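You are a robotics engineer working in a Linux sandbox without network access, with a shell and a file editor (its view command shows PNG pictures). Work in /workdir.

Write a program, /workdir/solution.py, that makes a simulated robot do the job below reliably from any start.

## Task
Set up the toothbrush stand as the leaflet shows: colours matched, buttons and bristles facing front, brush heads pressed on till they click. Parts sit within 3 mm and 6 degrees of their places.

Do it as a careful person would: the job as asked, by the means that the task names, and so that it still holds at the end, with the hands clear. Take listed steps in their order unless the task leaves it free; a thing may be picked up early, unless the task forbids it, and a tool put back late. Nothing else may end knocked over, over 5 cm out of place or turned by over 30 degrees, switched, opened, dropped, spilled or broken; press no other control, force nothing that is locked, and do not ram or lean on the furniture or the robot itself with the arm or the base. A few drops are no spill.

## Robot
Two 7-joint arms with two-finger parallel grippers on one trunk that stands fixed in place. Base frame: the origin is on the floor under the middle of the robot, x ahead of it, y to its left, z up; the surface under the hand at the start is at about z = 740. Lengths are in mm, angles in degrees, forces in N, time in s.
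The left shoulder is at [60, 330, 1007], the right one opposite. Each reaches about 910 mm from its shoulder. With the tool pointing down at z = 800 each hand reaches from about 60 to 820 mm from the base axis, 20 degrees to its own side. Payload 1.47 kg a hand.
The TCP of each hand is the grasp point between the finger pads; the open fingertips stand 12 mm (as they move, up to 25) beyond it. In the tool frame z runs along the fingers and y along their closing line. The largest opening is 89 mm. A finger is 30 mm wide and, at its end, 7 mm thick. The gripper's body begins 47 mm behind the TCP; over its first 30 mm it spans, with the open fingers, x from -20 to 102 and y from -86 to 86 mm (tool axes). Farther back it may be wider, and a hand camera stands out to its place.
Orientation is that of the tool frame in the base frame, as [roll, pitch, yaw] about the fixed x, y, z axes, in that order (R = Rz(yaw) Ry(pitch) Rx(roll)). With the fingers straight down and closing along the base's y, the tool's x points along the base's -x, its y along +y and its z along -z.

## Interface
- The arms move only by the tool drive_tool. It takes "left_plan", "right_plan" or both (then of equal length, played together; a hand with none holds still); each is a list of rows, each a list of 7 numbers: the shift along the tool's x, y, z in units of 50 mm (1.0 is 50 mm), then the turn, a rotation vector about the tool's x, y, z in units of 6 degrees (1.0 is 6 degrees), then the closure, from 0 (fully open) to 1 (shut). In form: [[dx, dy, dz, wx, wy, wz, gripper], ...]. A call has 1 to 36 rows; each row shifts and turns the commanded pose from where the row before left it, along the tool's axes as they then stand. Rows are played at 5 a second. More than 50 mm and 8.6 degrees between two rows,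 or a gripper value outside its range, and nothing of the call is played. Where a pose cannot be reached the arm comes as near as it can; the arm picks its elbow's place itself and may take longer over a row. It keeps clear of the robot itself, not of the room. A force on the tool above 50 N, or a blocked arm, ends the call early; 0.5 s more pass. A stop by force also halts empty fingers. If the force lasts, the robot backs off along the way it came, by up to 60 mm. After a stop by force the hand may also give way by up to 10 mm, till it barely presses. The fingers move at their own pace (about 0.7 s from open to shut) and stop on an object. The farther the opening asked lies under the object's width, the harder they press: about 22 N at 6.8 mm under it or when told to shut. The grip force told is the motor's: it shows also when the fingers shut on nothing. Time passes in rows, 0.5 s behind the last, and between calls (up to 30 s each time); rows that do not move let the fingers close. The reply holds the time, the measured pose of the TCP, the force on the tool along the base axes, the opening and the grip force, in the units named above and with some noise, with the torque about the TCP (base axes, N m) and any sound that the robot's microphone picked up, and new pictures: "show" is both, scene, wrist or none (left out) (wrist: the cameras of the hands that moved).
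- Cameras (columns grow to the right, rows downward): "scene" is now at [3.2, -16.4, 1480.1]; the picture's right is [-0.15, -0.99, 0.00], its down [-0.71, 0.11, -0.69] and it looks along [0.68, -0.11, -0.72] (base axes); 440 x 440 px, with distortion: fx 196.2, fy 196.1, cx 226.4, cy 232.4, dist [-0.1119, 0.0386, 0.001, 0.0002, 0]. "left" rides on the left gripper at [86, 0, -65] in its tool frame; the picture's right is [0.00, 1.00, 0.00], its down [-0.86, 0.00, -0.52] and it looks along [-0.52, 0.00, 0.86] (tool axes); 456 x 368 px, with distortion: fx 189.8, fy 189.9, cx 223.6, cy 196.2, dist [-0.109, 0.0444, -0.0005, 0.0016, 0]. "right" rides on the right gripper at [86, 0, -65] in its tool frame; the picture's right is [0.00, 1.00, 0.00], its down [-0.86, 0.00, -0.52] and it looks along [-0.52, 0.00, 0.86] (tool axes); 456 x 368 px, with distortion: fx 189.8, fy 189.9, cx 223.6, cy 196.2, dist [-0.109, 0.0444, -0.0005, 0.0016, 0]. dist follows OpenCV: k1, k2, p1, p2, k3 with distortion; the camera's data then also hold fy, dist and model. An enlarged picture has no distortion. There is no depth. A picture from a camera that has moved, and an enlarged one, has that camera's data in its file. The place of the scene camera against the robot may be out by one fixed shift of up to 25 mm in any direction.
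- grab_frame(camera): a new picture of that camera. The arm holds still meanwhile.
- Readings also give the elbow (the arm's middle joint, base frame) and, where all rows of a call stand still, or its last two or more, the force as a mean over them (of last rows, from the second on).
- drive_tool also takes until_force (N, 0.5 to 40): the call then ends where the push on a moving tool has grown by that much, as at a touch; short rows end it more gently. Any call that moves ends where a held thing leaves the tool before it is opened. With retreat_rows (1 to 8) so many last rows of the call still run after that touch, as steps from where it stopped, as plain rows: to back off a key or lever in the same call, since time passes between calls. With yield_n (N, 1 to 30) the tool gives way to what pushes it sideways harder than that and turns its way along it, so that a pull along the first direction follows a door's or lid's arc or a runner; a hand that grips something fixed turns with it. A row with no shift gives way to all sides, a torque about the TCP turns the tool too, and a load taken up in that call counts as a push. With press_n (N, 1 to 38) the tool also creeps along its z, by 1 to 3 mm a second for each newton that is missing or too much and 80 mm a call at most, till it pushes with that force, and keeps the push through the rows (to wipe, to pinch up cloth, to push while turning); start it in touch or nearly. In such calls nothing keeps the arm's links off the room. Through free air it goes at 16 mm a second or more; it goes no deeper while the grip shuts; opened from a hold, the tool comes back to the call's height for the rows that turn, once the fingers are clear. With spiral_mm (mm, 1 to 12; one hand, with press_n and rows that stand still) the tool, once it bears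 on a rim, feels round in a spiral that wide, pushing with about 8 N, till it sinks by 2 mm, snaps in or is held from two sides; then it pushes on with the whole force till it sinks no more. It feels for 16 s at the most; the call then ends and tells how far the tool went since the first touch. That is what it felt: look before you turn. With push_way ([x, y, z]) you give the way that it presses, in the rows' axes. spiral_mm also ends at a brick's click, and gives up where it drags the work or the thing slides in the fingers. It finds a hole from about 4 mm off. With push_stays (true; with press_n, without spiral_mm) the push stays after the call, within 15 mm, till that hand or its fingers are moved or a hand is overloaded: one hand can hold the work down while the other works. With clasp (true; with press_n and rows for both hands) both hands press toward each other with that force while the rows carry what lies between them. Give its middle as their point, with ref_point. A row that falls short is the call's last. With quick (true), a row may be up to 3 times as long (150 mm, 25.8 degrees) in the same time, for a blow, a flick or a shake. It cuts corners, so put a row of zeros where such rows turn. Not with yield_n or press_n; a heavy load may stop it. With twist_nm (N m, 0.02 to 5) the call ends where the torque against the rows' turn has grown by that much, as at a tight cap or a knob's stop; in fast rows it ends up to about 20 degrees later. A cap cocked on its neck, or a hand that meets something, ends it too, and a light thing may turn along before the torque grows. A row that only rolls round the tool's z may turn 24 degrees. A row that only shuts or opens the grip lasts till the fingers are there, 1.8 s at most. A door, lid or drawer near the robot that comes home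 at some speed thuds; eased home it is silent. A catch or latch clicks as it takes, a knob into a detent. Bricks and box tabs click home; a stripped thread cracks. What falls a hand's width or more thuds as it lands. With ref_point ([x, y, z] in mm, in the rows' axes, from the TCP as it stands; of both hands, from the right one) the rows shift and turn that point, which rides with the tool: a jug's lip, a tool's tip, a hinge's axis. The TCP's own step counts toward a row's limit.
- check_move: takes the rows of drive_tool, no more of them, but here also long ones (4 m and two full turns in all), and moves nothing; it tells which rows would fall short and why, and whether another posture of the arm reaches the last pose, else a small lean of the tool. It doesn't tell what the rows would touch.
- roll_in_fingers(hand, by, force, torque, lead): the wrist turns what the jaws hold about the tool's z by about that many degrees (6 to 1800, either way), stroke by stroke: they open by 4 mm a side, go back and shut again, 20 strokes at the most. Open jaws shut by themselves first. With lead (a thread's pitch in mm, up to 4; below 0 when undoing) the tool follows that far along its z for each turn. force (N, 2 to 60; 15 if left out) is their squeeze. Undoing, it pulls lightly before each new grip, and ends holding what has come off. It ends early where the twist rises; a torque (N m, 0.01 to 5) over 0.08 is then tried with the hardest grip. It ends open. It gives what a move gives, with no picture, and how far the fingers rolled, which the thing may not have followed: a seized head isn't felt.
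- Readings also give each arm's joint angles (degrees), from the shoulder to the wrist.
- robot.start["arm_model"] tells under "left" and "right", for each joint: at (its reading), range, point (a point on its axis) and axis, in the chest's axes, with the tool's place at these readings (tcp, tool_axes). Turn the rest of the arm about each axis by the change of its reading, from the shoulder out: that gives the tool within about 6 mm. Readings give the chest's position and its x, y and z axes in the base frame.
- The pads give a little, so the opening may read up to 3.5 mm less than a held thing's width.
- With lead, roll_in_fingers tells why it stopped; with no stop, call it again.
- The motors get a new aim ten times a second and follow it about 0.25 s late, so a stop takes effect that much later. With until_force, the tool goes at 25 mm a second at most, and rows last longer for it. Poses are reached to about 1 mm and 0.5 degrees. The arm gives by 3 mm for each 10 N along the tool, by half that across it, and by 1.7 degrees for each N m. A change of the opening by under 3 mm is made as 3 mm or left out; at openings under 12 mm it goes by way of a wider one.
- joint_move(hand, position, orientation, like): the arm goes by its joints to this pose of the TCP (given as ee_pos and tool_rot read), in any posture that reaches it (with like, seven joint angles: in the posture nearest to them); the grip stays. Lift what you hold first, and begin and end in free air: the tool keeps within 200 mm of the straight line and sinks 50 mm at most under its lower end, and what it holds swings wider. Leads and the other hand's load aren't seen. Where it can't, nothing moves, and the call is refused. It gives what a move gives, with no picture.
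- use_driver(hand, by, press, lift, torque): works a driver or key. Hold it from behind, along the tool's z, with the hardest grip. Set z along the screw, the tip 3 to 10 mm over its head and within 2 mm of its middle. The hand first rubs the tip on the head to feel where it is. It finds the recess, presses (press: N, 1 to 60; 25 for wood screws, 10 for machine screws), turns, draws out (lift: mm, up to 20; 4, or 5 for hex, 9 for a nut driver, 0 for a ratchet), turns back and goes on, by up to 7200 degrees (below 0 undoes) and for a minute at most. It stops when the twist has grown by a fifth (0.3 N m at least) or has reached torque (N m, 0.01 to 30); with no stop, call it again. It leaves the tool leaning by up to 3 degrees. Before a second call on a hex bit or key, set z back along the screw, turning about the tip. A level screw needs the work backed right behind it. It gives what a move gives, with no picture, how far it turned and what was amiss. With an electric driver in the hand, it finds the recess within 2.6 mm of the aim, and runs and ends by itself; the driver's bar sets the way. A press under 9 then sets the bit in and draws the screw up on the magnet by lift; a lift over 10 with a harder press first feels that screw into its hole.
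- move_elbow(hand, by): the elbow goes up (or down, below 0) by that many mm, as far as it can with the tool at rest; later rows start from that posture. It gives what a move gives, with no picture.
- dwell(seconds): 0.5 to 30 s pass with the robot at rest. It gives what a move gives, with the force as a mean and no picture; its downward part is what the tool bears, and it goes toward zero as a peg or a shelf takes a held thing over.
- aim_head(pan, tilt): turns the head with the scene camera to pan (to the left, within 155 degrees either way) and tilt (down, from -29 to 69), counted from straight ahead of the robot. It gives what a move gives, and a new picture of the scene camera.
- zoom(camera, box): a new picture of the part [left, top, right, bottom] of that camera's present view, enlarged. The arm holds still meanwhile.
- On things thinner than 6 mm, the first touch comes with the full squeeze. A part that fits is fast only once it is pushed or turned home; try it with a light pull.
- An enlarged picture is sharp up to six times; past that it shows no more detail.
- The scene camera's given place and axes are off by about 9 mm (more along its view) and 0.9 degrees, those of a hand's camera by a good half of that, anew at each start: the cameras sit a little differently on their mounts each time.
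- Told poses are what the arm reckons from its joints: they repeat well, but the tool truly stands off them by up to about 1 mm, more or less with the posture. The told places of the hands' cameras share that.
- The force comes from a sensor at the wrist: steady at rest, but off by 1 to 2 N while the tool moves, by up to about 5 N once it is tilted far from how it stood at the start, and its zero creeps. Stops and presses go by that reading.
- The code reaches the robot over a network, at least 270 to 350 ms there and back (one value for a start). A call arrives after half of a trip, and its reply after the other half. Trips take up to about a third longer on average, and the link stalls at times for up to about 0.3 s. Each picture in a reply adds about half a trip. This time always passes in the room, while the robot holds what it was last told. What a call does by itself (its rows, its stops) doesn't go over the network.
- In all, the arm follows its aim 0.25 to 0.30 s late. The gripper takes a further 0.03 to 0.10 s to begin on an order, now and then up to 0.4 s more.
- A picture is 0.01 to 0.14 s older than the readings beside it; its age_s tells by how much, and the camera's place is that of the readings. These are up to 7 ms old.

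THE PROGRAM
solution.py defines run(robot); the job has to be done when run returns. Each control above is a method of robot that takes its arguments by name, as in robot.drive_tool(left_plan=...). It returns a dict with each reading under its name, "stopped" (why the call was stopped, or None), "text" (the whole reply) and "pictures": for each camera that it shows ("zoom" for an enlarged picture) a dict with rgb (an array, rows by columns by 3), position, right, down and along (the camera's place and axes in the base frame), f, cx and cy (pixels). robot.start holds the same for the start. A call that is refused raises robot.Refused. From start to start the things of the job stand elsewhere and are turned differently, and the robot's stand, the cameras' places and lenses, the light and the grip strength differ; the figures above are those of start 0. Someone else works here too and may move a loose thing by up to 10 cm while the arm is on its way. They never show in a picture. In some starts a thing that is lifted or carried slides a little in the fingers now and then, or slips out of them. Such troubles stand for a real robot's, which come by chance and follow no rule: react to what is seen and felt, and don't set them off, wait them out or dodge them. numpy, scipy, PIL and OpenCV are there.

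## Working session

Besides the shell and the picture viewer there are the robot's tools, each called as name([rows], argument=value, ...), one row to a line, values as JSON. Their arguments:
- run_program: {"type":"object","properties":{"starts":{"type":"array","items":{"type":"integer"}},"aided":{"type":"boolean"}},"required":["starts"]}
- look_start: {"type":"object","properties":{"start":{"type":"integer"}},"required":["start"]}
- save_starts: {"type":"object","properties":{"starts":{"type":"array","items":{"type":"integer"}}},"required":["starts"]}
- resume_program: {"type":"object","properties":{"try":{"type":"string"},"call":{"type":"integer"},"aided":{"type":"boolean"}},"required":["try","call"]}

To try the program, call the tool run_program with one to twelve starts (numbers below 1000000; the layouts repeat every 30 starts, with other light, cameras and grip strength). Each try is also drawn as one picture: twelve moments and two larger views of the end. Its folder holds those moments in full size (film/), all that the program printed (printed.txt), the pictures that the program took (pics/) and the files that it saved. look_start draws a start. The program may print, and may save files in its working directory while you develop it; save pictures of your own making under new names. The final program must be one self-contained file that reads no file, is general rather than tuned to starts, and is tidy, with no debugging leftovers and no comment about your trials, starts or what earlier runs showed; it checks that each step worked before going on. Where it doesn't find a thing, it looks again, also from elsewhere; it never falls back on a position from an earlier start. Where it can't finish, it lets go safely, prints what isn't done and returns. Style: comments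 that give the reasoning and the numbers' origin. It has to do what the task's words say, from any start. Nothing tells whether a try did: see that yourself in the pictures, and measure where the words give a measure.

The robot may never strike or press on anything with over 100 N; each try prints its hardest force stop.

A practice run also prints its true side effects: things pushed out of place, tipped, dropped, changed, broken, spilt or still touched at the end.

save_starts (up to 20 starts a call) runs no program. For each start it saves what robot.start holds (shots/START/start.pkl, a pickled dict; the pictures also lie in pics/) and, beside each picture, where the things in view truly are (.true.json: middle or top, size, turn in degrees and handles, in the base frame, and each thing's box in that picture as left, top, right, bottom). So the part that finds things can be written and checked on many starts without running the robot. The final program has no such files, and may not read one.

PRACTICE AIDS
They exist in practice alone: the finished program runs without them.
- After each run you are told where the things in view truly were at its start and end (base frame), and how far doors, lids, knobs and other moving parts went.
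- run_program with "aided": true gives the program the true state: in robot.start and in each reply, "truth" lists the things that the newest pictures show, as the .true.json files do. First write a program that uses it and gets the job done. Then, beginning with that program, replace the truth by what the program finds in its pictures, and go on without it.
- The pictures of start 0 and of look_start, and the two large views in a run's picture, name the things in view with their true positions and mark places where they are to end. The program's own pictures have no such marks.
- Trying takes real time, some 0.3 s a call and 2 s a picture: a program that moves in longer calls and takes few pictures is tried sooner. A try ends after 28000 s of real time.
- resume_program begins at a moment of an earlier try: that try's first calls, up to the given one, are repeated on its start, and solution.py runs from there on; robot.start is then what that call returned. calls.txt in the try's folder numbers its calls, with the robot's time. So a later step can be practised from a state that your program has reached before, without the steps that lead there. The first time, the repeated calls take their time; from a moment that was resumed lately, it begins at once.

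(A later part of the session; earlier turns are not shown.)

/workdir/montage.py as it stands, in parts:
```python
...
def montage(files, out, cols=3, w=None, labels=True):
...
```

run_program(starts=[4], aided=true)

```text
start 4: the program ran to its end; ended at 215 s after 157 calls; force stops 0; side effects: none; picture: runs/008_start4/film.png
truly, at the start (base frame, mm): toothbrush handle middle [515.0, 255.0, 821.0], turned -115.0 degrees; name ring middle [315.0, 175.0, 754.0], turned -90.0 degrees; bristle hood middle [476.0, 282.0, 756.0], turned -2.0 degrees; toothbrush handle middle [515.0, 175.0, 821.0], turned -75.0 degrees; name ring middle [315.0, 335.0, 754.0], turned -90.0 degrees; bristle hood middle [396.0, 144.0, 756.0], turned -55.0 degrees; toothbrush handle middle [515.0, 335.0, 821.0], turned -60.0 degrees; name ring middle [315.0, 255.0, 754.0], turned -90.0 degrees; bristle hood middle [377.0, 335.0, 756.0], turned -90.0 degrees; drip pan middle [334.0, -325.0, 751.0], turned -90.0 degrees; mint paste tube middle [485.0, -245.0, 806.0], turned -90.0 degrees; sand timer middle [425.0, -297.0, 787.0], turned 152.0 degrees; rinsing beaker middle [485.0, -395.0, 782.0], turned -90.0 degrees; click-on brush head middle [443.0, 335.0, 780.0], turned -90.0 degrees; click-on brush head middle [443.0, 255.0, 780.0], turned -90.0 degrees; click-on brush head middle [443.0, 175.0, 780.0], turned -90.0 degrees
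truly, at the end (base frame, mm): toothbrush handle middle [515.0, 255.0, 821.0], turned -115.0 degrees; name ring middle [315.0, 175.0, 754.0], turned -90.0 degrees; bristle hood middle [476.0, 282.0, 756.0], turned -2.0 degrees; toothbrush handle middle [515.0, 175.0, 821.0], turned -75.0 degrees; name ring middle [315.0, 335.0, 754.0], turned -90.0 degrees; bristle hood middle [396.0, 144.0, 756.0], turned -55.0 degrees; toothbrush handle middle [515.0, 335.0, 821.0], turned -60.0 degrees; name ring middle [315.0, 255.0, 754.0], turned -90.0 degrees; bristle hood middle [377.0, 335.0, 756.0], turned -90.0 degrees; drip pan middle [334.0, -325.0, 751.0], turned -90.0 degrees; mint paste tube middle [485.0, -245.0, 806.0], turned -90.0 degrees; sand timer middle [425.0, -297.0, 787.0], turned 152.0 degrees; rinsing beaker middle [485.0, -395.0, 782.0], turned -90.0 degrees; click-on brush head middle [443.0, 335.0, 780.0], turned -90.0 degrees; click-on brush head middle [443.0, 255.0, 780.0], turned -90.0 degrees; click-on brush head middle [443.0, 175.0, 780.0], turned -90.0 degrees
pic (373, 456, 3) 178.5 225.3 197.6
(373, 456, 3)
(373, 456, 3)
arrive [ 0.8 -1.  -0.4] [175.3 -46.5 -97.3  85.1 -46.   88.   76.8] 546.7634991562699 229.289153328819
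1.5 0 x [-0.3 -0.2 -0.3  0.4  0.5  0.2  0.4] y [-0.2  0.1  0.  -0.3 -0.4 -0.4 -0.3] z [ 0.  -0.4 -0.1 -0.5  0.  -0.2  0.1]
1.5 0.7 x [ 0.2  0.2  0.1 -0.4  0.4  0.   0.1] y [-0.1 -0.5  0.8 -0.8  0.8 -0.3 -0.1] z [ 0.4 -0.6  0.   0.5 -0.6 -0.2  0.3]
3 0 x [0.4 0.4 0.5 0.6 0.3 0.3 0.2] y [ 0.3  0.   0.  -0.3 -0.5 -0.6 -0.4] z [ 0.1 -0.4  0.8  0.3 -0.2 -0.2  0.2]
3 0.7 x [ 0.3  0.5 -0.6  0.1  0.1  0.2 -0.1] y [ 0.1  0.1 -0.1 -0.2 -0.1  0.   0.6] z [-0.1 -0.5  0.5  0.4  0.   0.4 -0.4]
arrive [ 0.2 -0.5  0.2] [171.6 -51.4 -98.7  81.9 -64.5  83.5  71.1] 550.7235827490587 219.17795953381102
1.5 0 x [ 0.1  0.3  0.2  0.3 -0.2 -0.1  0. ] y [0.2 0.6 0.5 0.5 0.2 0.3 0.4] z [0.2 0.5 0.6 0.3 0.3 0.4 0.8]
1.5 0.7 x [ 0.2  0.1  0.1 -0.1 -0.1 -0.2 -0.2] y [-0.1  0.3  0.1  0.  -0.1 -0.1  0.2] z [ 0.4 -0.1 -0.1 -0.1 -0.1  0.7 -0.3]
3 0 x [ 0.4  0.  -0.4 -0.4 -0.3 -1.2 -0.8] y [ 0.4  0.  -0.3 -0.2 -0.3 -0.2  0. ] z [-0.3  0.1 -0.3 -0.5 -0.8 -0.7 -1.3]
3 0.7 x [ 0.   0.  -0.4  0.9 -0.4 -0.4  0. ] y [-0.6  0.3  0.3  0.1 -0.4 -0.4  0.5] z [-0.3  0.7 -0.6  0.3  0.1 -0.3 -0.2]
arrive [-0.1 -0.5  1. ] [150.5 -72.3 -72.  106.6 -67.6 101.5 -98. ] 461.6128672720609 37.568592028827496
1.5 0 x [-0.3  0.  -0.5 -0.2 -0.3 -0.5 -0.3] y [ 0.1  0.1  0.  -0.2 -0.1 -0.2  0. ] z [-0.6  0.  -0.2 -0.1 -0.3 -0.3  0.3]
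1.5 0.7 x [ 0.7 -0.2 -0.3 -0.4  0.6 -0.2 -0.1] y [-0.1  0.6 -0.2 -0.5  0.   0.1  0.1] z [ 0.2 -0.5 -0.1  0.7 -0.6 -0.1  0.4]
3 0 x [ 0.  -0.3  0.1 -0.1  0.   0.4  0.6] y [-0.2 -0.1 -0.3 -0.1 -0.1  0.1  0.1] z [ 0.3  0.1 -0.3 -0.3 -0.4 -0.4 -0.5]
3 0.7 x [-0.1  0.   0.   0.3  0.2  0.1  0. ] y [-0.2  0.2 -0.2  0.1  0.  -0.3 -0.3] z [-0.1 -0.6  0.2 -0.2  0.4  0.1  0. ]
arrive [-7.5 11.1 -1.3] [ 175.6  -62.8  -91.6   80.   -76.5   89.6 -104.3] 566.2345425369381 42.40676635785135
1.5 0 x [-5.4 -5.5 -5.5 -5.7 -5.7 -5.4 -5.6] y [9.1 8.9 9.2 9.  8.8 8.8 8.9] z [-4.5 -5.  -4.4 -4.3 -4.9 -4.6 -3.9]
1.5 0.7 x [-4.1 -4.1 -4.1 -4.1 -3.1 -2.1 -2. ] y [10.2 10.2 10.2 10.2 10.1 10.1 10. ] z [1.6 3.  4.5 6.  6.5 8.1 8.4]
3 0 x [-1.9 -1.9 -1.9 -1.6 -2.  -2.9 -2.8] y [7.4 7.3 7.1 7.  7.1 7.  7.2] z [-3.7 -4.1 -4.4 -4.6 -4.6 -4.7 -4.6]
3 0.7 x [0.3 3.7 4.9 5.2 6.  4.7 5. ] y [8.8 9.3 9.9 9.1 8.7 7.3 7.6] z [2.1 3.3 6.  3.8 4.6 3.8 4.3]
```

```bash
cd /workdir && ls -la . src dev runs shots | head -120
```

```text
.:
total 52
drwxr-xr-x  8 agent agent 4096 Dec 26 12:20 .
drwxr-xr-x 22 root  root  4096 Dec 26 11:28 ..
drwxr-xr-x  2 agent agent 4096 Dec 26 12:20 dev
-rw-r--r--  1 agent agent  828 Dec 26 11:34 montage.py
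drwxr-xr-x  2 agent agent 4096 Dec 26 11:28 pics
drwxr-xr-x  9 agent agent 4096 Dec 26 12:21 runs
drwxr-xr-x 17 agent agent 4096 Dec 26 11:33 shots
-rw-r--r--  1 agent agent 9163 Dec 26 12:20 solution.py
drwxr-xr-x  2 agent agent 4096 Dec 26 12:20 src
drwxr-xr-x  3 agent agent 4096 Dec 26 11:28 start0

dev:
total 48
drwxr-xr-x 2 agent agent 4096 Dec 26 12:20 .
drwxr-xr-x 8 agent agent 4096 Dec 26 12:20 ..
-rw-r--r-- 1 agent agent 2517 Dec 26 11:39 base0.py
-rw-r--r-- 1 agent agent 1621 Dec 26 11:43 cal0.py
-rw-r--r-- 1 agent agent 3252 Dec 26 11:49 cal1.py
-rw-r--r-- 1 agent agent 3485 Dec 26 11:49 cal2.py
-rw-r--r-- 1 agent agent  976 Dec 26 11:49 cal4.npy
-rw-r--r-- 1 agent agent 1008 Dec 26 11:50 cal4b.npy
-rw-r--r-- 1 agent agent 1472 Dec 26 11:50 meas.py
-rw-r--r-- 1 agent agent  727 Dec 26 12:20 rec.py
-rw-r--r-- 1 agent agent 1070 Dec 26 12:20 tail_steps.py
-rw-r--r-- 1 agent agent 1848 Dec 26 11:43 vis0.py

runs:
total 36
drwxr-xr-x 9 agent agent 4096 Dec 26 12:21 .
drwxr-xr-x 8 agent agent 4096 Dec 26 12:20 ..
drwxr-xr-x 3 agent agent 4096 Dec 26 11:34 002_start1
drwxr-xr-x 4 agent agent 4096 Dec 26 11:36 003_start4
drwxr-xr-x 4 agent agent 4096 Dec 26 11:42 004_start4
drwxr-xr-x 4 agent agent 4096 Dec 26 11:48 005_start4
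drwxr-xr-x 4 agent agent 4096 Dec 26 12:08 006_start4
drwxr-xr-x 4 agent agent 4096 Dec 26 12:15 007_start4
drwxr-xr-x 4 agent agent 4096 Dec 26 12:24 008_start4

shots:
total 68
drwxr-xr-x 17 agent agent 4096 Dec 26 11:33 .
drwxr-xr-x  8 agent agent 4096 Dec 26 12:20 ..
drwxr-xr-x  3 agent agent 4096 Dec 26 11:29 0
drwxr-xr-x  3 agent agent 4096 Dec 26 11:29 1
drwxr-xr-x  3 agent agent 4096 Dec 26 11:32 10
drwxr-xr-x  3 agent agent 4096 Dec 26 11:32 11
drwxr-xr-x  3 agent agent 4096 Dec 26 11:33 12
drwxr-xr-x  3 agent agent 4096 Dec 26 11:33 13
drwxr-xr-x  3 agent agent 4096 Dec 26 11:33 14
drwxr-xr-x  3 agent agent 4096 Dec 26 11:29 2
drwxr-xr-x  3 agent agent 4096 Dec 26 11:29 3
drwxr-xr-x  3 agent agent 4096 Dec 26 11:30 4
drwxr-xr-x  3 agent agent 4096 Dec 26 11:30 5
drwxr-xr-x  3 agent agent 4096 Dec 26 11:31 6
drwxr-xr-x  3 agent agent 4096 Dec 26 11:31 7
drwxr-xr-x  3 agent agent 4096 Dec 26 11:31 8
drwxr-xr-x  3 agent agent 4096 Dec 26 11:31 9

src:
total 20
drwxr-xr-x 2 agent agent 4096 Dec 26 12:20 .
drwxr-xr-x 8 agent agent 4096 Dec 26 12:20 ..
-rw-r--r-- 1 agent agent 2344 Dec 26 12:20 a_geom.py
-rw-r--r-- 1 agent agent 5749 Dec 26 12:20 c_arm.py
```

```bash
cd /workdir && cat src/a_geom.py src/c_arm.py && cat dev/vis0.py
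```

```text
"""Sets up the toothbrush stand in the leaflet's order: drip pan; tube, timer and
beaker; handles; name rings; brush heads; hoods.

Each hand first calibrates its camera on the stand. Every part is then found by fitting
its outline to pictures, gripped, measured again in the fingers just over its place, set
in under a force limit and checked in a new picture. A part that is not where it was is
searched for, and one that has fallen over is stood up first.

Lengths are in mm, angles in degrees. Poses are 4x4 matrices. The stand's frame and each
part's frame have z up and x toward the back, so "facing front" is a yaw of zero.
"""
import cv2
import numpy as np
from scipy.ndimage import gaussian_filter1d
from scipy.optimize import least_squares
from scipy.spatial.transform import Rotation

UP = np.array([0.0, 0.0, 1.0])


class Setback(Exception):
    """A step did not work; the part is looked for afresh and tried again."""


# ---------------------------------------------------------------- poses

def shift(x=0.0, y=0.0, z=0.0):
    pose = np.eye(4)
    pose[:3, 3] = x, y, z
    return pose


def turn(x=0.0, y=0.0, z=0.0):
    """The turn by a rotation vector in degrees."""
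    pose = np.eye(4)
    pose[:3, :3] = Rotation.from_rotvec([x, y, z], degrees=True).as_matrix()
    return pose


def nudge(six):
    return shift(*six[:3]) @ turn(*six[3:])


def inverse(pose):
    return np.linalg.inv(pose)


def carry(pose, points):
    return np.asarray(points, float) @ pose[:3, :3].T + pose[:3, 3]


def rotation_of(pose):
    return Rotation.from_matrix(pose[:3, :3]).as_rotvec(degrees=True)


def placed_at(pose, point):
    out = pose.copy()
    out[:3, 3] = point
    return out


def yaw_of(pose):
    """The heading of the y axis, which stays level in upright parts and in grasps."""
    return np.degrees(np.arctan2(-pose[0, 1], pose[1, 1]))


def lean_of(pose):
    return np.degrees(np.arccos(np.clip(pose[2, 2], -1, 1)))


def wrap(angle, period=360.0):
    return (angle + period / 2) % period - period / 2


def norm(vector):
    return np.linalg.norm(vector, axis=-1)


def facing(yaw, tilt=0.0):
    """A tool orientation with a level closing line. At yaw 0 the camera is on the robot's
    side; a positive tilt lowers the camera and points the fingers away from it."""
    return turn(z=yaw) @ turn(y=180 - tilt)


# ---------------------------------------------------------------- arms

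FULL_OPENING = 88.7
CAMERA_PLACE = (86.0, 0.0, -65.0)                    # in the tool frame, as specified


def finger_reach(opening):
    """How far the fingertips stand beyond the TCP: they swing on 55 mm links, from the
    specified 12 mm when open to 25 mm at an opening of 18 mm."""
    return np.sqrt(55.0 ** 2 - (opening / 2 - 9.0) ** 2) - 30.0


class Arm:
    def __init__(self, robot, side):
        self.robot, self.side = robot, side
        self.sign = 1 if side == "left" else -1
        self.shoulder = np.array([60.0, 330.0 * self.sign, 1007.0])
        self.lens = robot.start["pictures"][side]
        self.mount = np.eye(4)        # the true camera in the frame of the told one
        self.closure = 0.0
        self.heard = ""
        self.read(robot.start)
        self.aim = self.tool.copy()   # our estimate of the commanded pose

    def read(self, reply):
        self.tool = shift(*reply[self.side + "_ee_pos"])
        angles = reply[self.side + "_tool_rot"]
        self.tool[:3, :3] = Rotation.from_euler("xyz", angles, degrees=True).as_matrix()
        self.opening = reply[self.side + "_gripper_width"]
        self.force = np.array(reply[self.side + "_force"])
        self.joints = np.array(reply[self.side + "_joint angles"])

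    def stretch(self, pose):
        """Shoulder-to-wrist distance that a tool pose needs at least. By the arm model the
        wrist lies 247 mm behind the TCP and 76 mm off its axis; 649 mm is a straight arm."""
        x, y, z = carry(inverse(pose), self.shoulder)
        return np.hypot(np.hypot(x, y) - 76, z + 247)

    def roll(self, pose):
        """The camera's angle about the tool's axis, counted from the shoulder's side. The
        last joint cannot take the camera under the forearm, which is at 0 and 360; a
        lowered elbow gives some room below 0."""
        x, y, _ = carry(inverse(pose), self.shoulder)
        return (self.sign * np.degrees(np.arctan2(y, x)) + 30) % 360 - 30

    def path(self, start, goal, step):
        """Poses along a straight line, turning the way round that the last joint allows."""
        spin = wrap(yaw_of(goal) - yaw_of(start))
        rest = rotation_of(inverse(turn(z=spin) @ start) @ goal)

        def at(share, spin):
            point = start[:3, 3] + share * (goal[:3, 3] - start[:3, 3])
            return placed_at(turn(z=share * spin) @ start @ turn(*share * rest), point)

        if abs(spin) > 25:
            rolls = np.unwrap([self.roll(at(s, spin)) for s in np.linspace(0, 1, 13)], period=360)
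            spin += 360 * self.sign * round((self.roll(goal) - rolls[-1]) / 360)
        length = norm(goal[:3, 3] - start[:3, 3])
        count = int(np.ceil(max(length / step, (abs(spin) + norm(rest)) / 8, 1)))
        return [at(k / count, spin) for k in range(1, count + 1)]

    def rows(self, poses, start):
        rows = []
        for pose in poses:
            change = inverse(start) @ pose
            rows.append([*change[:3, 3] / 50, *rotation_of(change) / 6, self.closure])
            start = pose
        return [[float(value) for value in row] for row in rows]

    def drive(self, rows, **options):
        reply = self.robot.drive_tool(**{self.side + "_plan": rows}, **options)
        self.read(reply)
        self.heard += "".join(line for line in reply["text"].split("\n") if "heard" in line)
        return reply["stopped"]

    def move(self, *goals, step=40.0, trust=0.4, **options):
        """Goes through the goals at so many mm a row and returns why it was stopped, if it
        was. The arm settles up to 1 mm off its command, differently each time, so only the
        share `trust` of a miss is taken into our estimate of the command."""
        poses = [self.aim]
        for goal in goals:
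            poses += self.path(poses[-1], goal, step)
        for first in range(0, len(poses) - 1, 36):
            stopped = self.drive(self.rows(poses[first + 1:first + 37], poses[first]), **options)
            if stopped:
                self.aim = self.tool.copy()
                return stopped
        miss = inverse(poses[-1]) @ self.tool
        self.aim = poses[-1] @ shift(*trust * miss[:3, 3]) @ turn(*min(trust, 0.3) * rotation_of(miss))
        return None

    def grip(self, opening):
        self.closure = float(np.clip(1 - opening / FULL_OPENING, 0, 1))
        self.drive([[0.0] * 6 + [self.closure]] * 2)

    def look(self, points=None, margin=0.0):
        """An enlarged picture of the points with a margin in mm, or of the whole field."""
        lens = self.lens
        size = np.array(lens["rgb"].shape[1::-1], float)
        low, high = np.zeros(2), size
        if points is not None:
            camera = self.tool @ shift(*CAMERA_PLACE) @ turn(y=-31.2) @ turn(z=90) @ self.mount
            seen = carry(inverse(camera), points)
            depth = np.maximum(seen[:, 2:], 30)
            flat = np.vstack([(seen[:, :2] - margin) / depth, (seen[:, :2] + margin) / depth])
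            flat = np.clip(flat, -1.4, 1.4)
            square = (flat ** 2).sum(1, keepdims=True)
            bent = flat * (1 + lens["dist"][0] * square + lens["dist"][1] * square ** 2)
            pixels = bent * lens["f"] + [lens["cx"], lens["cy"]]
            # Past six times, an enlargement shows no more detail.
            half = np.clip(np.ptp(pixels, axis=0) / 2, size / 12, size / 2)
            middle = np.clip((pixels.min(0) + pixels.max(0)) / 2, half, size - half)
            low, high = np.maximum(middle - half, 0), np.minimum(middle + half, size)
        reply = self.robot.zoom(camera=self.side, box=[float(v) for v in (*low, *high)])
        return View(reply["pictures"]["zoom"], self)

import numpy as np, cv2, pickle
from scipy.spatial.transform import Rotation as Rot
from scipy.optimize import least_squares
class View:
    def __init__(s,pic,corr=np.zeros(6)):
        s.rgb=pic['rgb']; s.f=pic['f']; s.c=np.array([pic['cx'],pic['cy']])
        A=np.array([pic['right'],pic['down'],pic['along']]); u,_,vt=np.linalg.svd(A); s.A0=u@vt; s.C0=np.array(pic['position'],float)
        s.img=s.rgb.astype(np.float32); s.set(corr)
    def set(s,corr):
        s.C=s.C0+s.A0.T@corr[:3]; s.A=Rot.from_rotvec(np.radians(corr[3:6])).as_matrix().T@s.A0
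    def proj(s,P):
        d=(np.asarray(P)-s.C)@s.A.T; return d[...,:2]/d[...,2:]*s.f+s.c
    def ray(s,uv):
        uv=np.asarray(uv,float); x=(uv-s.c)/s.f; return np.concatenate([x,np.ones(x.shape[:-1]+(1,))],-1)@s.A
    def plane(s,uv,z):
        r=s.ray(uv); return s.C+r*((z-s.C[2])/r[...,2:])
    def onplane(s,uv,P,n):
        r=s.ray(uv); return s.C+r*(((np.array(P)-s.C)@n)/(r@n))[...,None]
    def ortho(s,O,ex,ey,w,h,res):
        xs=np.arange(-w/2,w/2,res); ys=np.arange(-h/2,h/2,res)
        P=np.array(O)+xs[None,:,None]*np.array(ex)+ys[:,None,None]*np.array(ey)
        uv=s.proj(P).astype(np.float32); return cv2.remap(s.rgb,uv[...,0],uv[...,1],cv2.INTER_CUBIC)
def edges(img,uv,n,w):
    t=np.arange(-w,w+.01,.5); G=(uv[:,None]+t[None,:,None]*n[:,None]).astype(np.float32)
    prof=cv2.remap(img,G[...,0],G[...,1],cv2.INTER_LINEAR,borderMode=cv2.BORDER_REPLICATE).reshape(len(uv),len(t),-1)
    from scipy.ndimage import gaussian_filter1d
    g=np.linalg.norm(gaussian_filter1d(prof,1.5,axis=1,order=1,mode='nearest'),axis=2)*2
    i=np.clip(g.argmax(1),1,len(t)-2); k=np.arange(len(uv))
    a,b,c=g[k,i-1],g[k,i],g[k,i+1]; off=t[i]+.5*np.clip(.5*(a-c)/(a-2*b+c-1e-9),-1,1)
    H,W=img.shape[:2]; ok=(uv[:,0]>w)&(uv[:,0]<W-w)&(uv[:,1]>w)&(uv[:,1]<H-w)
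    return off,b*ok
```

View /workdir/start0/pics/000_scene.png

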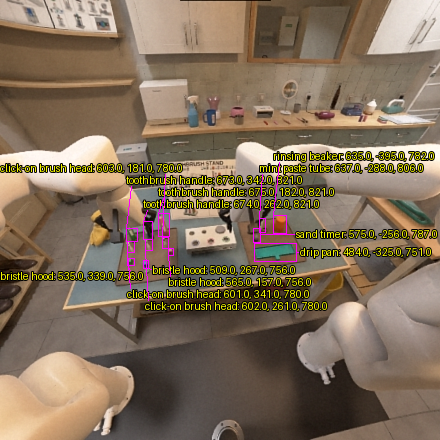

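```bash
cd /workdir && ls shots/0 shots/0/pics runs/007_start4 runs/007_start4/pics | head -120 && cat dev/rec.py dev/tail_steps.py dev/base0.py montage.py
```

```text
runs/007_start4:
calls.txt
film
film.png
pics
printed.txt
shots.pkl
solution.py

runs/007_start4/pics:
000_left.json
000_left.png
000_right.json
000_right.png
000_scene.json
000_scene.png
005_zoom.json
005_zoom.png
013_zoom.json
013_zoom.png
014_zoom.json
014_zoom.png
021_zoom.json
021_zoom.png
027_zoom.json
027_zoom.png
032_zoom.json
032_zoom.png
037_zoom.json
037_zoom.png
040_zoom.json
040_zoom.png
043_zoom.json
043_zoom.png
047_zoom.json
047_zoom.png
052_zoom.json
052_zoom.png
060_zoom.json
060_zoom.png
069_zoom.json
069_zoom.png
083_zoom.json
083_zoom.png
087_zoom.json
087_zoom.png
090_zoom.json
090_zoom.png
095_zoom.json
095_zoom.png
099_zoom.json
099_zoom.png
103_zoom.json
103_zoom.png
106_zoom.json
106_zoom.png
110_scene.json
110_scene.png
111_zoom.json
111_zoom.png

shots/0:
pics
start.pkl

shots/0/pics:
000_left.json
000_left.png
000_left.true.json
000_right.json
000_right.png
000_right.true.json
000_scene.json
000_scene.png
000_scene.true.json

import pickle as _pickle, time as _time
class Recorder:
    def __init__(s,robot):
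        s._r=robot; s.Refused=robot.Refused; s.start=robot.start; s.log=[('start',{},s._pack(robot.start))]
    def _pack(s,r):
        r=dict(r)
        if r.get('pictures'):
            r['pictures']={k:{**p,'rgb':cv2.imencode('.png',p['rgb'])[1]} for k,p in r['pictures'].items()}
        return r
    def __getattr__(s,name):
        def call(**kw):
            try: r=getattr(s._r,name)(**kw)
            except s.Refused as e:
                s.log.append((name,kw,str(e))); raise
            s.log.append((name,kw,s._pack(r))); s.last=r
            return r
        return call
    def save(s): _pickle.dump(s.log,open('rec.pkl','wb'))
class View:
    def __init__(s,p,a): print('pic',p['rgb'].shape,p['f'],p['cx'],p['cy'])
def run(robot):
    np.set_printoptions(suppress=True,linewidth=200,precision=1)
    L,R=Arm(robot,'left'),Arm(robot,'right')
    R.move(shift(350,-450,1050)@facing(0))
    robot.zoom(camera='left',box=[0,0,456,368]); L.look(); 
    for b in ([200,100,260,300],[100,150,300,200]): print(robot.zoom(camera='left',box=b)['pictures']['zoom']['rgb'].shape)
    for p,y,t in (((430,-100,1000),180,0),((560,-60,990),180,-15),((450,30,960),0,0),((560,-100,960),0,15)):
        G=shift(*p)@facing(y,t)
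        L.move(G); print('arrive',L.tool[:3,3]-G[:3,3],L.joints,L.stretch(G),L.roll(G))
        for step,trust,kw in ((1.5,0,{}),(1.5,0.7,{}),(3,0,dict(until_force=4,step=1)),(3,.7,dict(until_force=4,step=1))):
            L.move(shift(z=10)@G); L.move(G); E=[]
            for k in range(1,8):
                g=shift(z=-step*k)@G; L.move(g,trust=trust,**kw); E.append(L.tool[:3,3]-g[:3,3])
            E=np.array(E); print(step,trust,'x',E[:,0],'y',E[:,1],'z',E[:,2])
        L.move(G)
import numpy as np, cv2, pickle
from scipy.spatial.transform import Rotation as Rot
DOWN=np.diag([-1.,1,-1])
def Rz(a): return Rot.from_euler('z',a,degrees=True).as_matrix()
def Ry(a): return Rot.from_euler('y',a,degrees=True).as_matrix()
def Rx(a): return Rot.from_euler('x',a,degrees=True).as_matrix()
def ori(yaw,tilt=0): return Rz(yaw)@Ry(-tilt)@DOWN
CAM=np.array([86,0,-65.])
class Dev:
    def __init__(s,robot):
        s.robot=robot; s.r=robot.start; s.shots=[]; s.g={'left':0,'right':0}
        s.pic={h:robot.start['pictures'].get(h) for h in ('left','right')}
    def pose(s,h):
        return np.array(s.r[h+'_ee_pos']), Rot.from_euler('xyz',s.r[h+'_tool_rot'],degrees=True).as_matrix()
    def go(s,h,p,R=None,g=None,step=45,ang=8,hold=0,**kw):
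        p0,R0=s.pose(h); p=np.array(p,float)
        if R is None: R=R0
        if g is not None: s.g[h]=g
        rv=Rot.from_matrix(R0.T@R).as_rotvec()
        n=int(max(1,np.ceil(np.linalg.norm(p-p0)/step),np.ceil(np.degrees(np.linalg.norm(rv))/ang)))
        out=[];Rc=R0
        for i in range(n):
            out.append(list(Rc.T@(p-p0)/n/50)+list(np.degrees(rv)/n/6)+[s.g[h]])
            Rc=Rc@Rot.from_rotvec(rv/n).as_matrix()
        out+=[[0]*6+[s.g[h]]]*hold
        for i in range(0,len(out),36):
            s.r=s.robot.drive_tool(**{h+'_plan':out[i:i+36]},**kw)
            if s.r['stopped']: break
        p1,R1=s.pose(h)
        print(h,'to',p.round(1),'err',(p1-p).round(1),np.degrees(Rot.from_matrix(R1@R.T).as_rotvec()).round(2),'F',s.r[h+'_force'],'w',s.r[h+'_gripper_width'],'J',s.r[h+'_joint angles'],s.r['stopped'] or '')
        return s.r
    def zoom(s,h,P,span,tag=''):
        p,R=s.pose(h); c=s.pic[h]
        C=p+R@CAM; A=np.array([[0,1,0],[-.8554,0,-.518],[-.518,0,.8554]])@R.T
        d=A@(np.array(P,float)-C); x=d[:2]/d[2]; hs=span/2/d[2]
        pts=np.array([x-[hs,hs*368/456],x+[hs,hs*368/456]])
        k=c['dist']; r2=(pts**2).sum(1)[:,None]; uv=pts*(1+k[0]*r2+k[1]*r2**2)*c['f']+[c['cx'],c['cy']]
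        try: z=s.robot.zoom(camera=h,box=[float(v) for v in uv.ravel()])
        except s.robot.Refused as e:
            print('refused',uv.ravel(),e); return
        pic=z['pictures']['zoom']; print('zoom',tag,uv.ravel().round(),z['text'],pic['rgb'].shape)
        s.shots.append(dict(tag=tag,hand=h,pic=pic,r={k:v for k,v in s.r.items() if k not in('pictures','text')}))
        return pic
    def save(s): pickle.dump(s.shots,open('shots.pkl','wb'))
def truth(robot):
    T={}
    t=robot.start['truth']
    return t
import sys, cv2, numpy as np
def montage(files, out, cols=3, w=None, labels=True):
    ims=[cv2.imread(f) if isinstance(f,str) else f for f in files]
    if w: ims=[cv2.resize(i,(w,int(i.shape[0]*w/i.shape[1])),interpolation=cv2.INTER_CUBIC if w>i.shape[1] else cv2.INTER_AREA) for i in ims]
    H=max(i.shape[0] for i in ims); W=max(i.shape[1] for i in ims)
    rows=(len(ims)+cols-1)//cols
    M=np.zeros((rows*H,cols*W,3),np.uint8)
    for k,i in enumerate(ims):
        i=i.copy()
        if labels and isinstance(files[k],str): cv2.putText(i,'/'.join(files[k].split('/')[-3::2])[-30:],(3,14),0,0.45,(0,255,255),1)
        M[(k//cols)*H:(k//cols)*H+i.shape[0],(k%cols)*W:(k%cols)*W+i.shape[1]]=i
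    cv2.imwrite(out,M)
if __name__=='__main__':
    montage(sys.argv[4:],sys.argv[1],int(sys.argv[2]),int(sys.argv[3]) or None)
```

```bash
cd /workdir && mkdir -p tmp && python3 - <<'E'
import pickle,cv2
from montage import montage
for r in ('004','005','006','007'):
    S=pickle.load(open(f'runs/{r}_start4/shots.pkl','rb'))
    ims=[]
    for i,s in enumerate(S):
        im=s['pic']['rgb'][...,::-1].copy()
        cv2.putText(im,f"{i} {s['tag']}",(3,18),0,0.6,(0,255,255),2); ims.append(im)
    print(r,[(i,s['tag']) for i,s in enumerate(S)])
    montage(ims,f'tmp/m{r}.png',6,300)
E
```

```text
004 [(0, 'cal'), (1, 'cal'), (2, 'cal'), (3, 'cal'), (4, 'cal'), (5, 'cal'), (6, 'cal'), (7, 'cal'), (8, 'cal'), (9, 'cal'), (10, 'cal'), (11, 'cal'), (12, 'cal'), (13, 'cal'), (14, 'fingers'), (15, 'fingers'), (16, 'fingers'), (17, 'fingers'), (18, 'front'), (19, 'front'), (20, 'front'), (21, 'front'), (22, 'shaft'), (23, 'handle'), (24, 'head'), (25, 'head'), (26, 'head'), (27, 'hood'), (28, 'ring'), (29, 'headfront'), (30, 'headfront')]
005 [(0, 'cal'), (1, 'cal'), (2, 'cal'), (3, 'cal'), (4, 'cal'), (5, 'cal'), (6, 'cal'), (7, 'cal'), (8, 'cal'), (9, 'cal'), (10, 'cal'), (11, 'cal'), (12, 'step'), (13, 'step'), (14, 'step'), (15, 'step'), (16, 'step'), (17, 'step'), (18, 'step'), (19, 'step'), (20, 'step'), (21, 'front'), (22, 'front'), (23, 'front'), (24, 'pan'), (25, 'pan'), (26, 'pan'), (27, 'tube'), (28, 'timer'), (29, 'beaker'), (30, 'tubeside'), (31, 'tubeback')]
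006 [(0, 'panpre'), (1, 'panin'), (2, 'tubepre'), (3, 'tubeheld'), (4, 'tubeover'), (5, 'tubein'), (6, 'handlepre'), (7, 'handleheld'), (8, 'handleover'), (9, 'handleover'), (10, 'handlein'), (11, 'ringpre'), (12, 'ringover'), (13, 'ringon'), (14, 'ringdone'), (15, 'headpre'), (16, 'headover'), (17, 'headon')]
007 [(0, 'handlepre'), (1, 'handleover'), (2, 'handleover'), (3, 'handlein'), (4, 'ringpre'), (5, 'ringheld'), (6, 'ringover'), (7, 'ringon'), (8, 'ringdone'), (9, 'headpre'), (10, 'headheld'), (11, 'socket'), (12, 'headover'), (13, 'headon'), (14, 'headdone'), (15, 'hoodpre'), (16, 'hoodheld'), (17, 'hoodover'), (18, 'hoodon'), (19, 'hooddone')]
```

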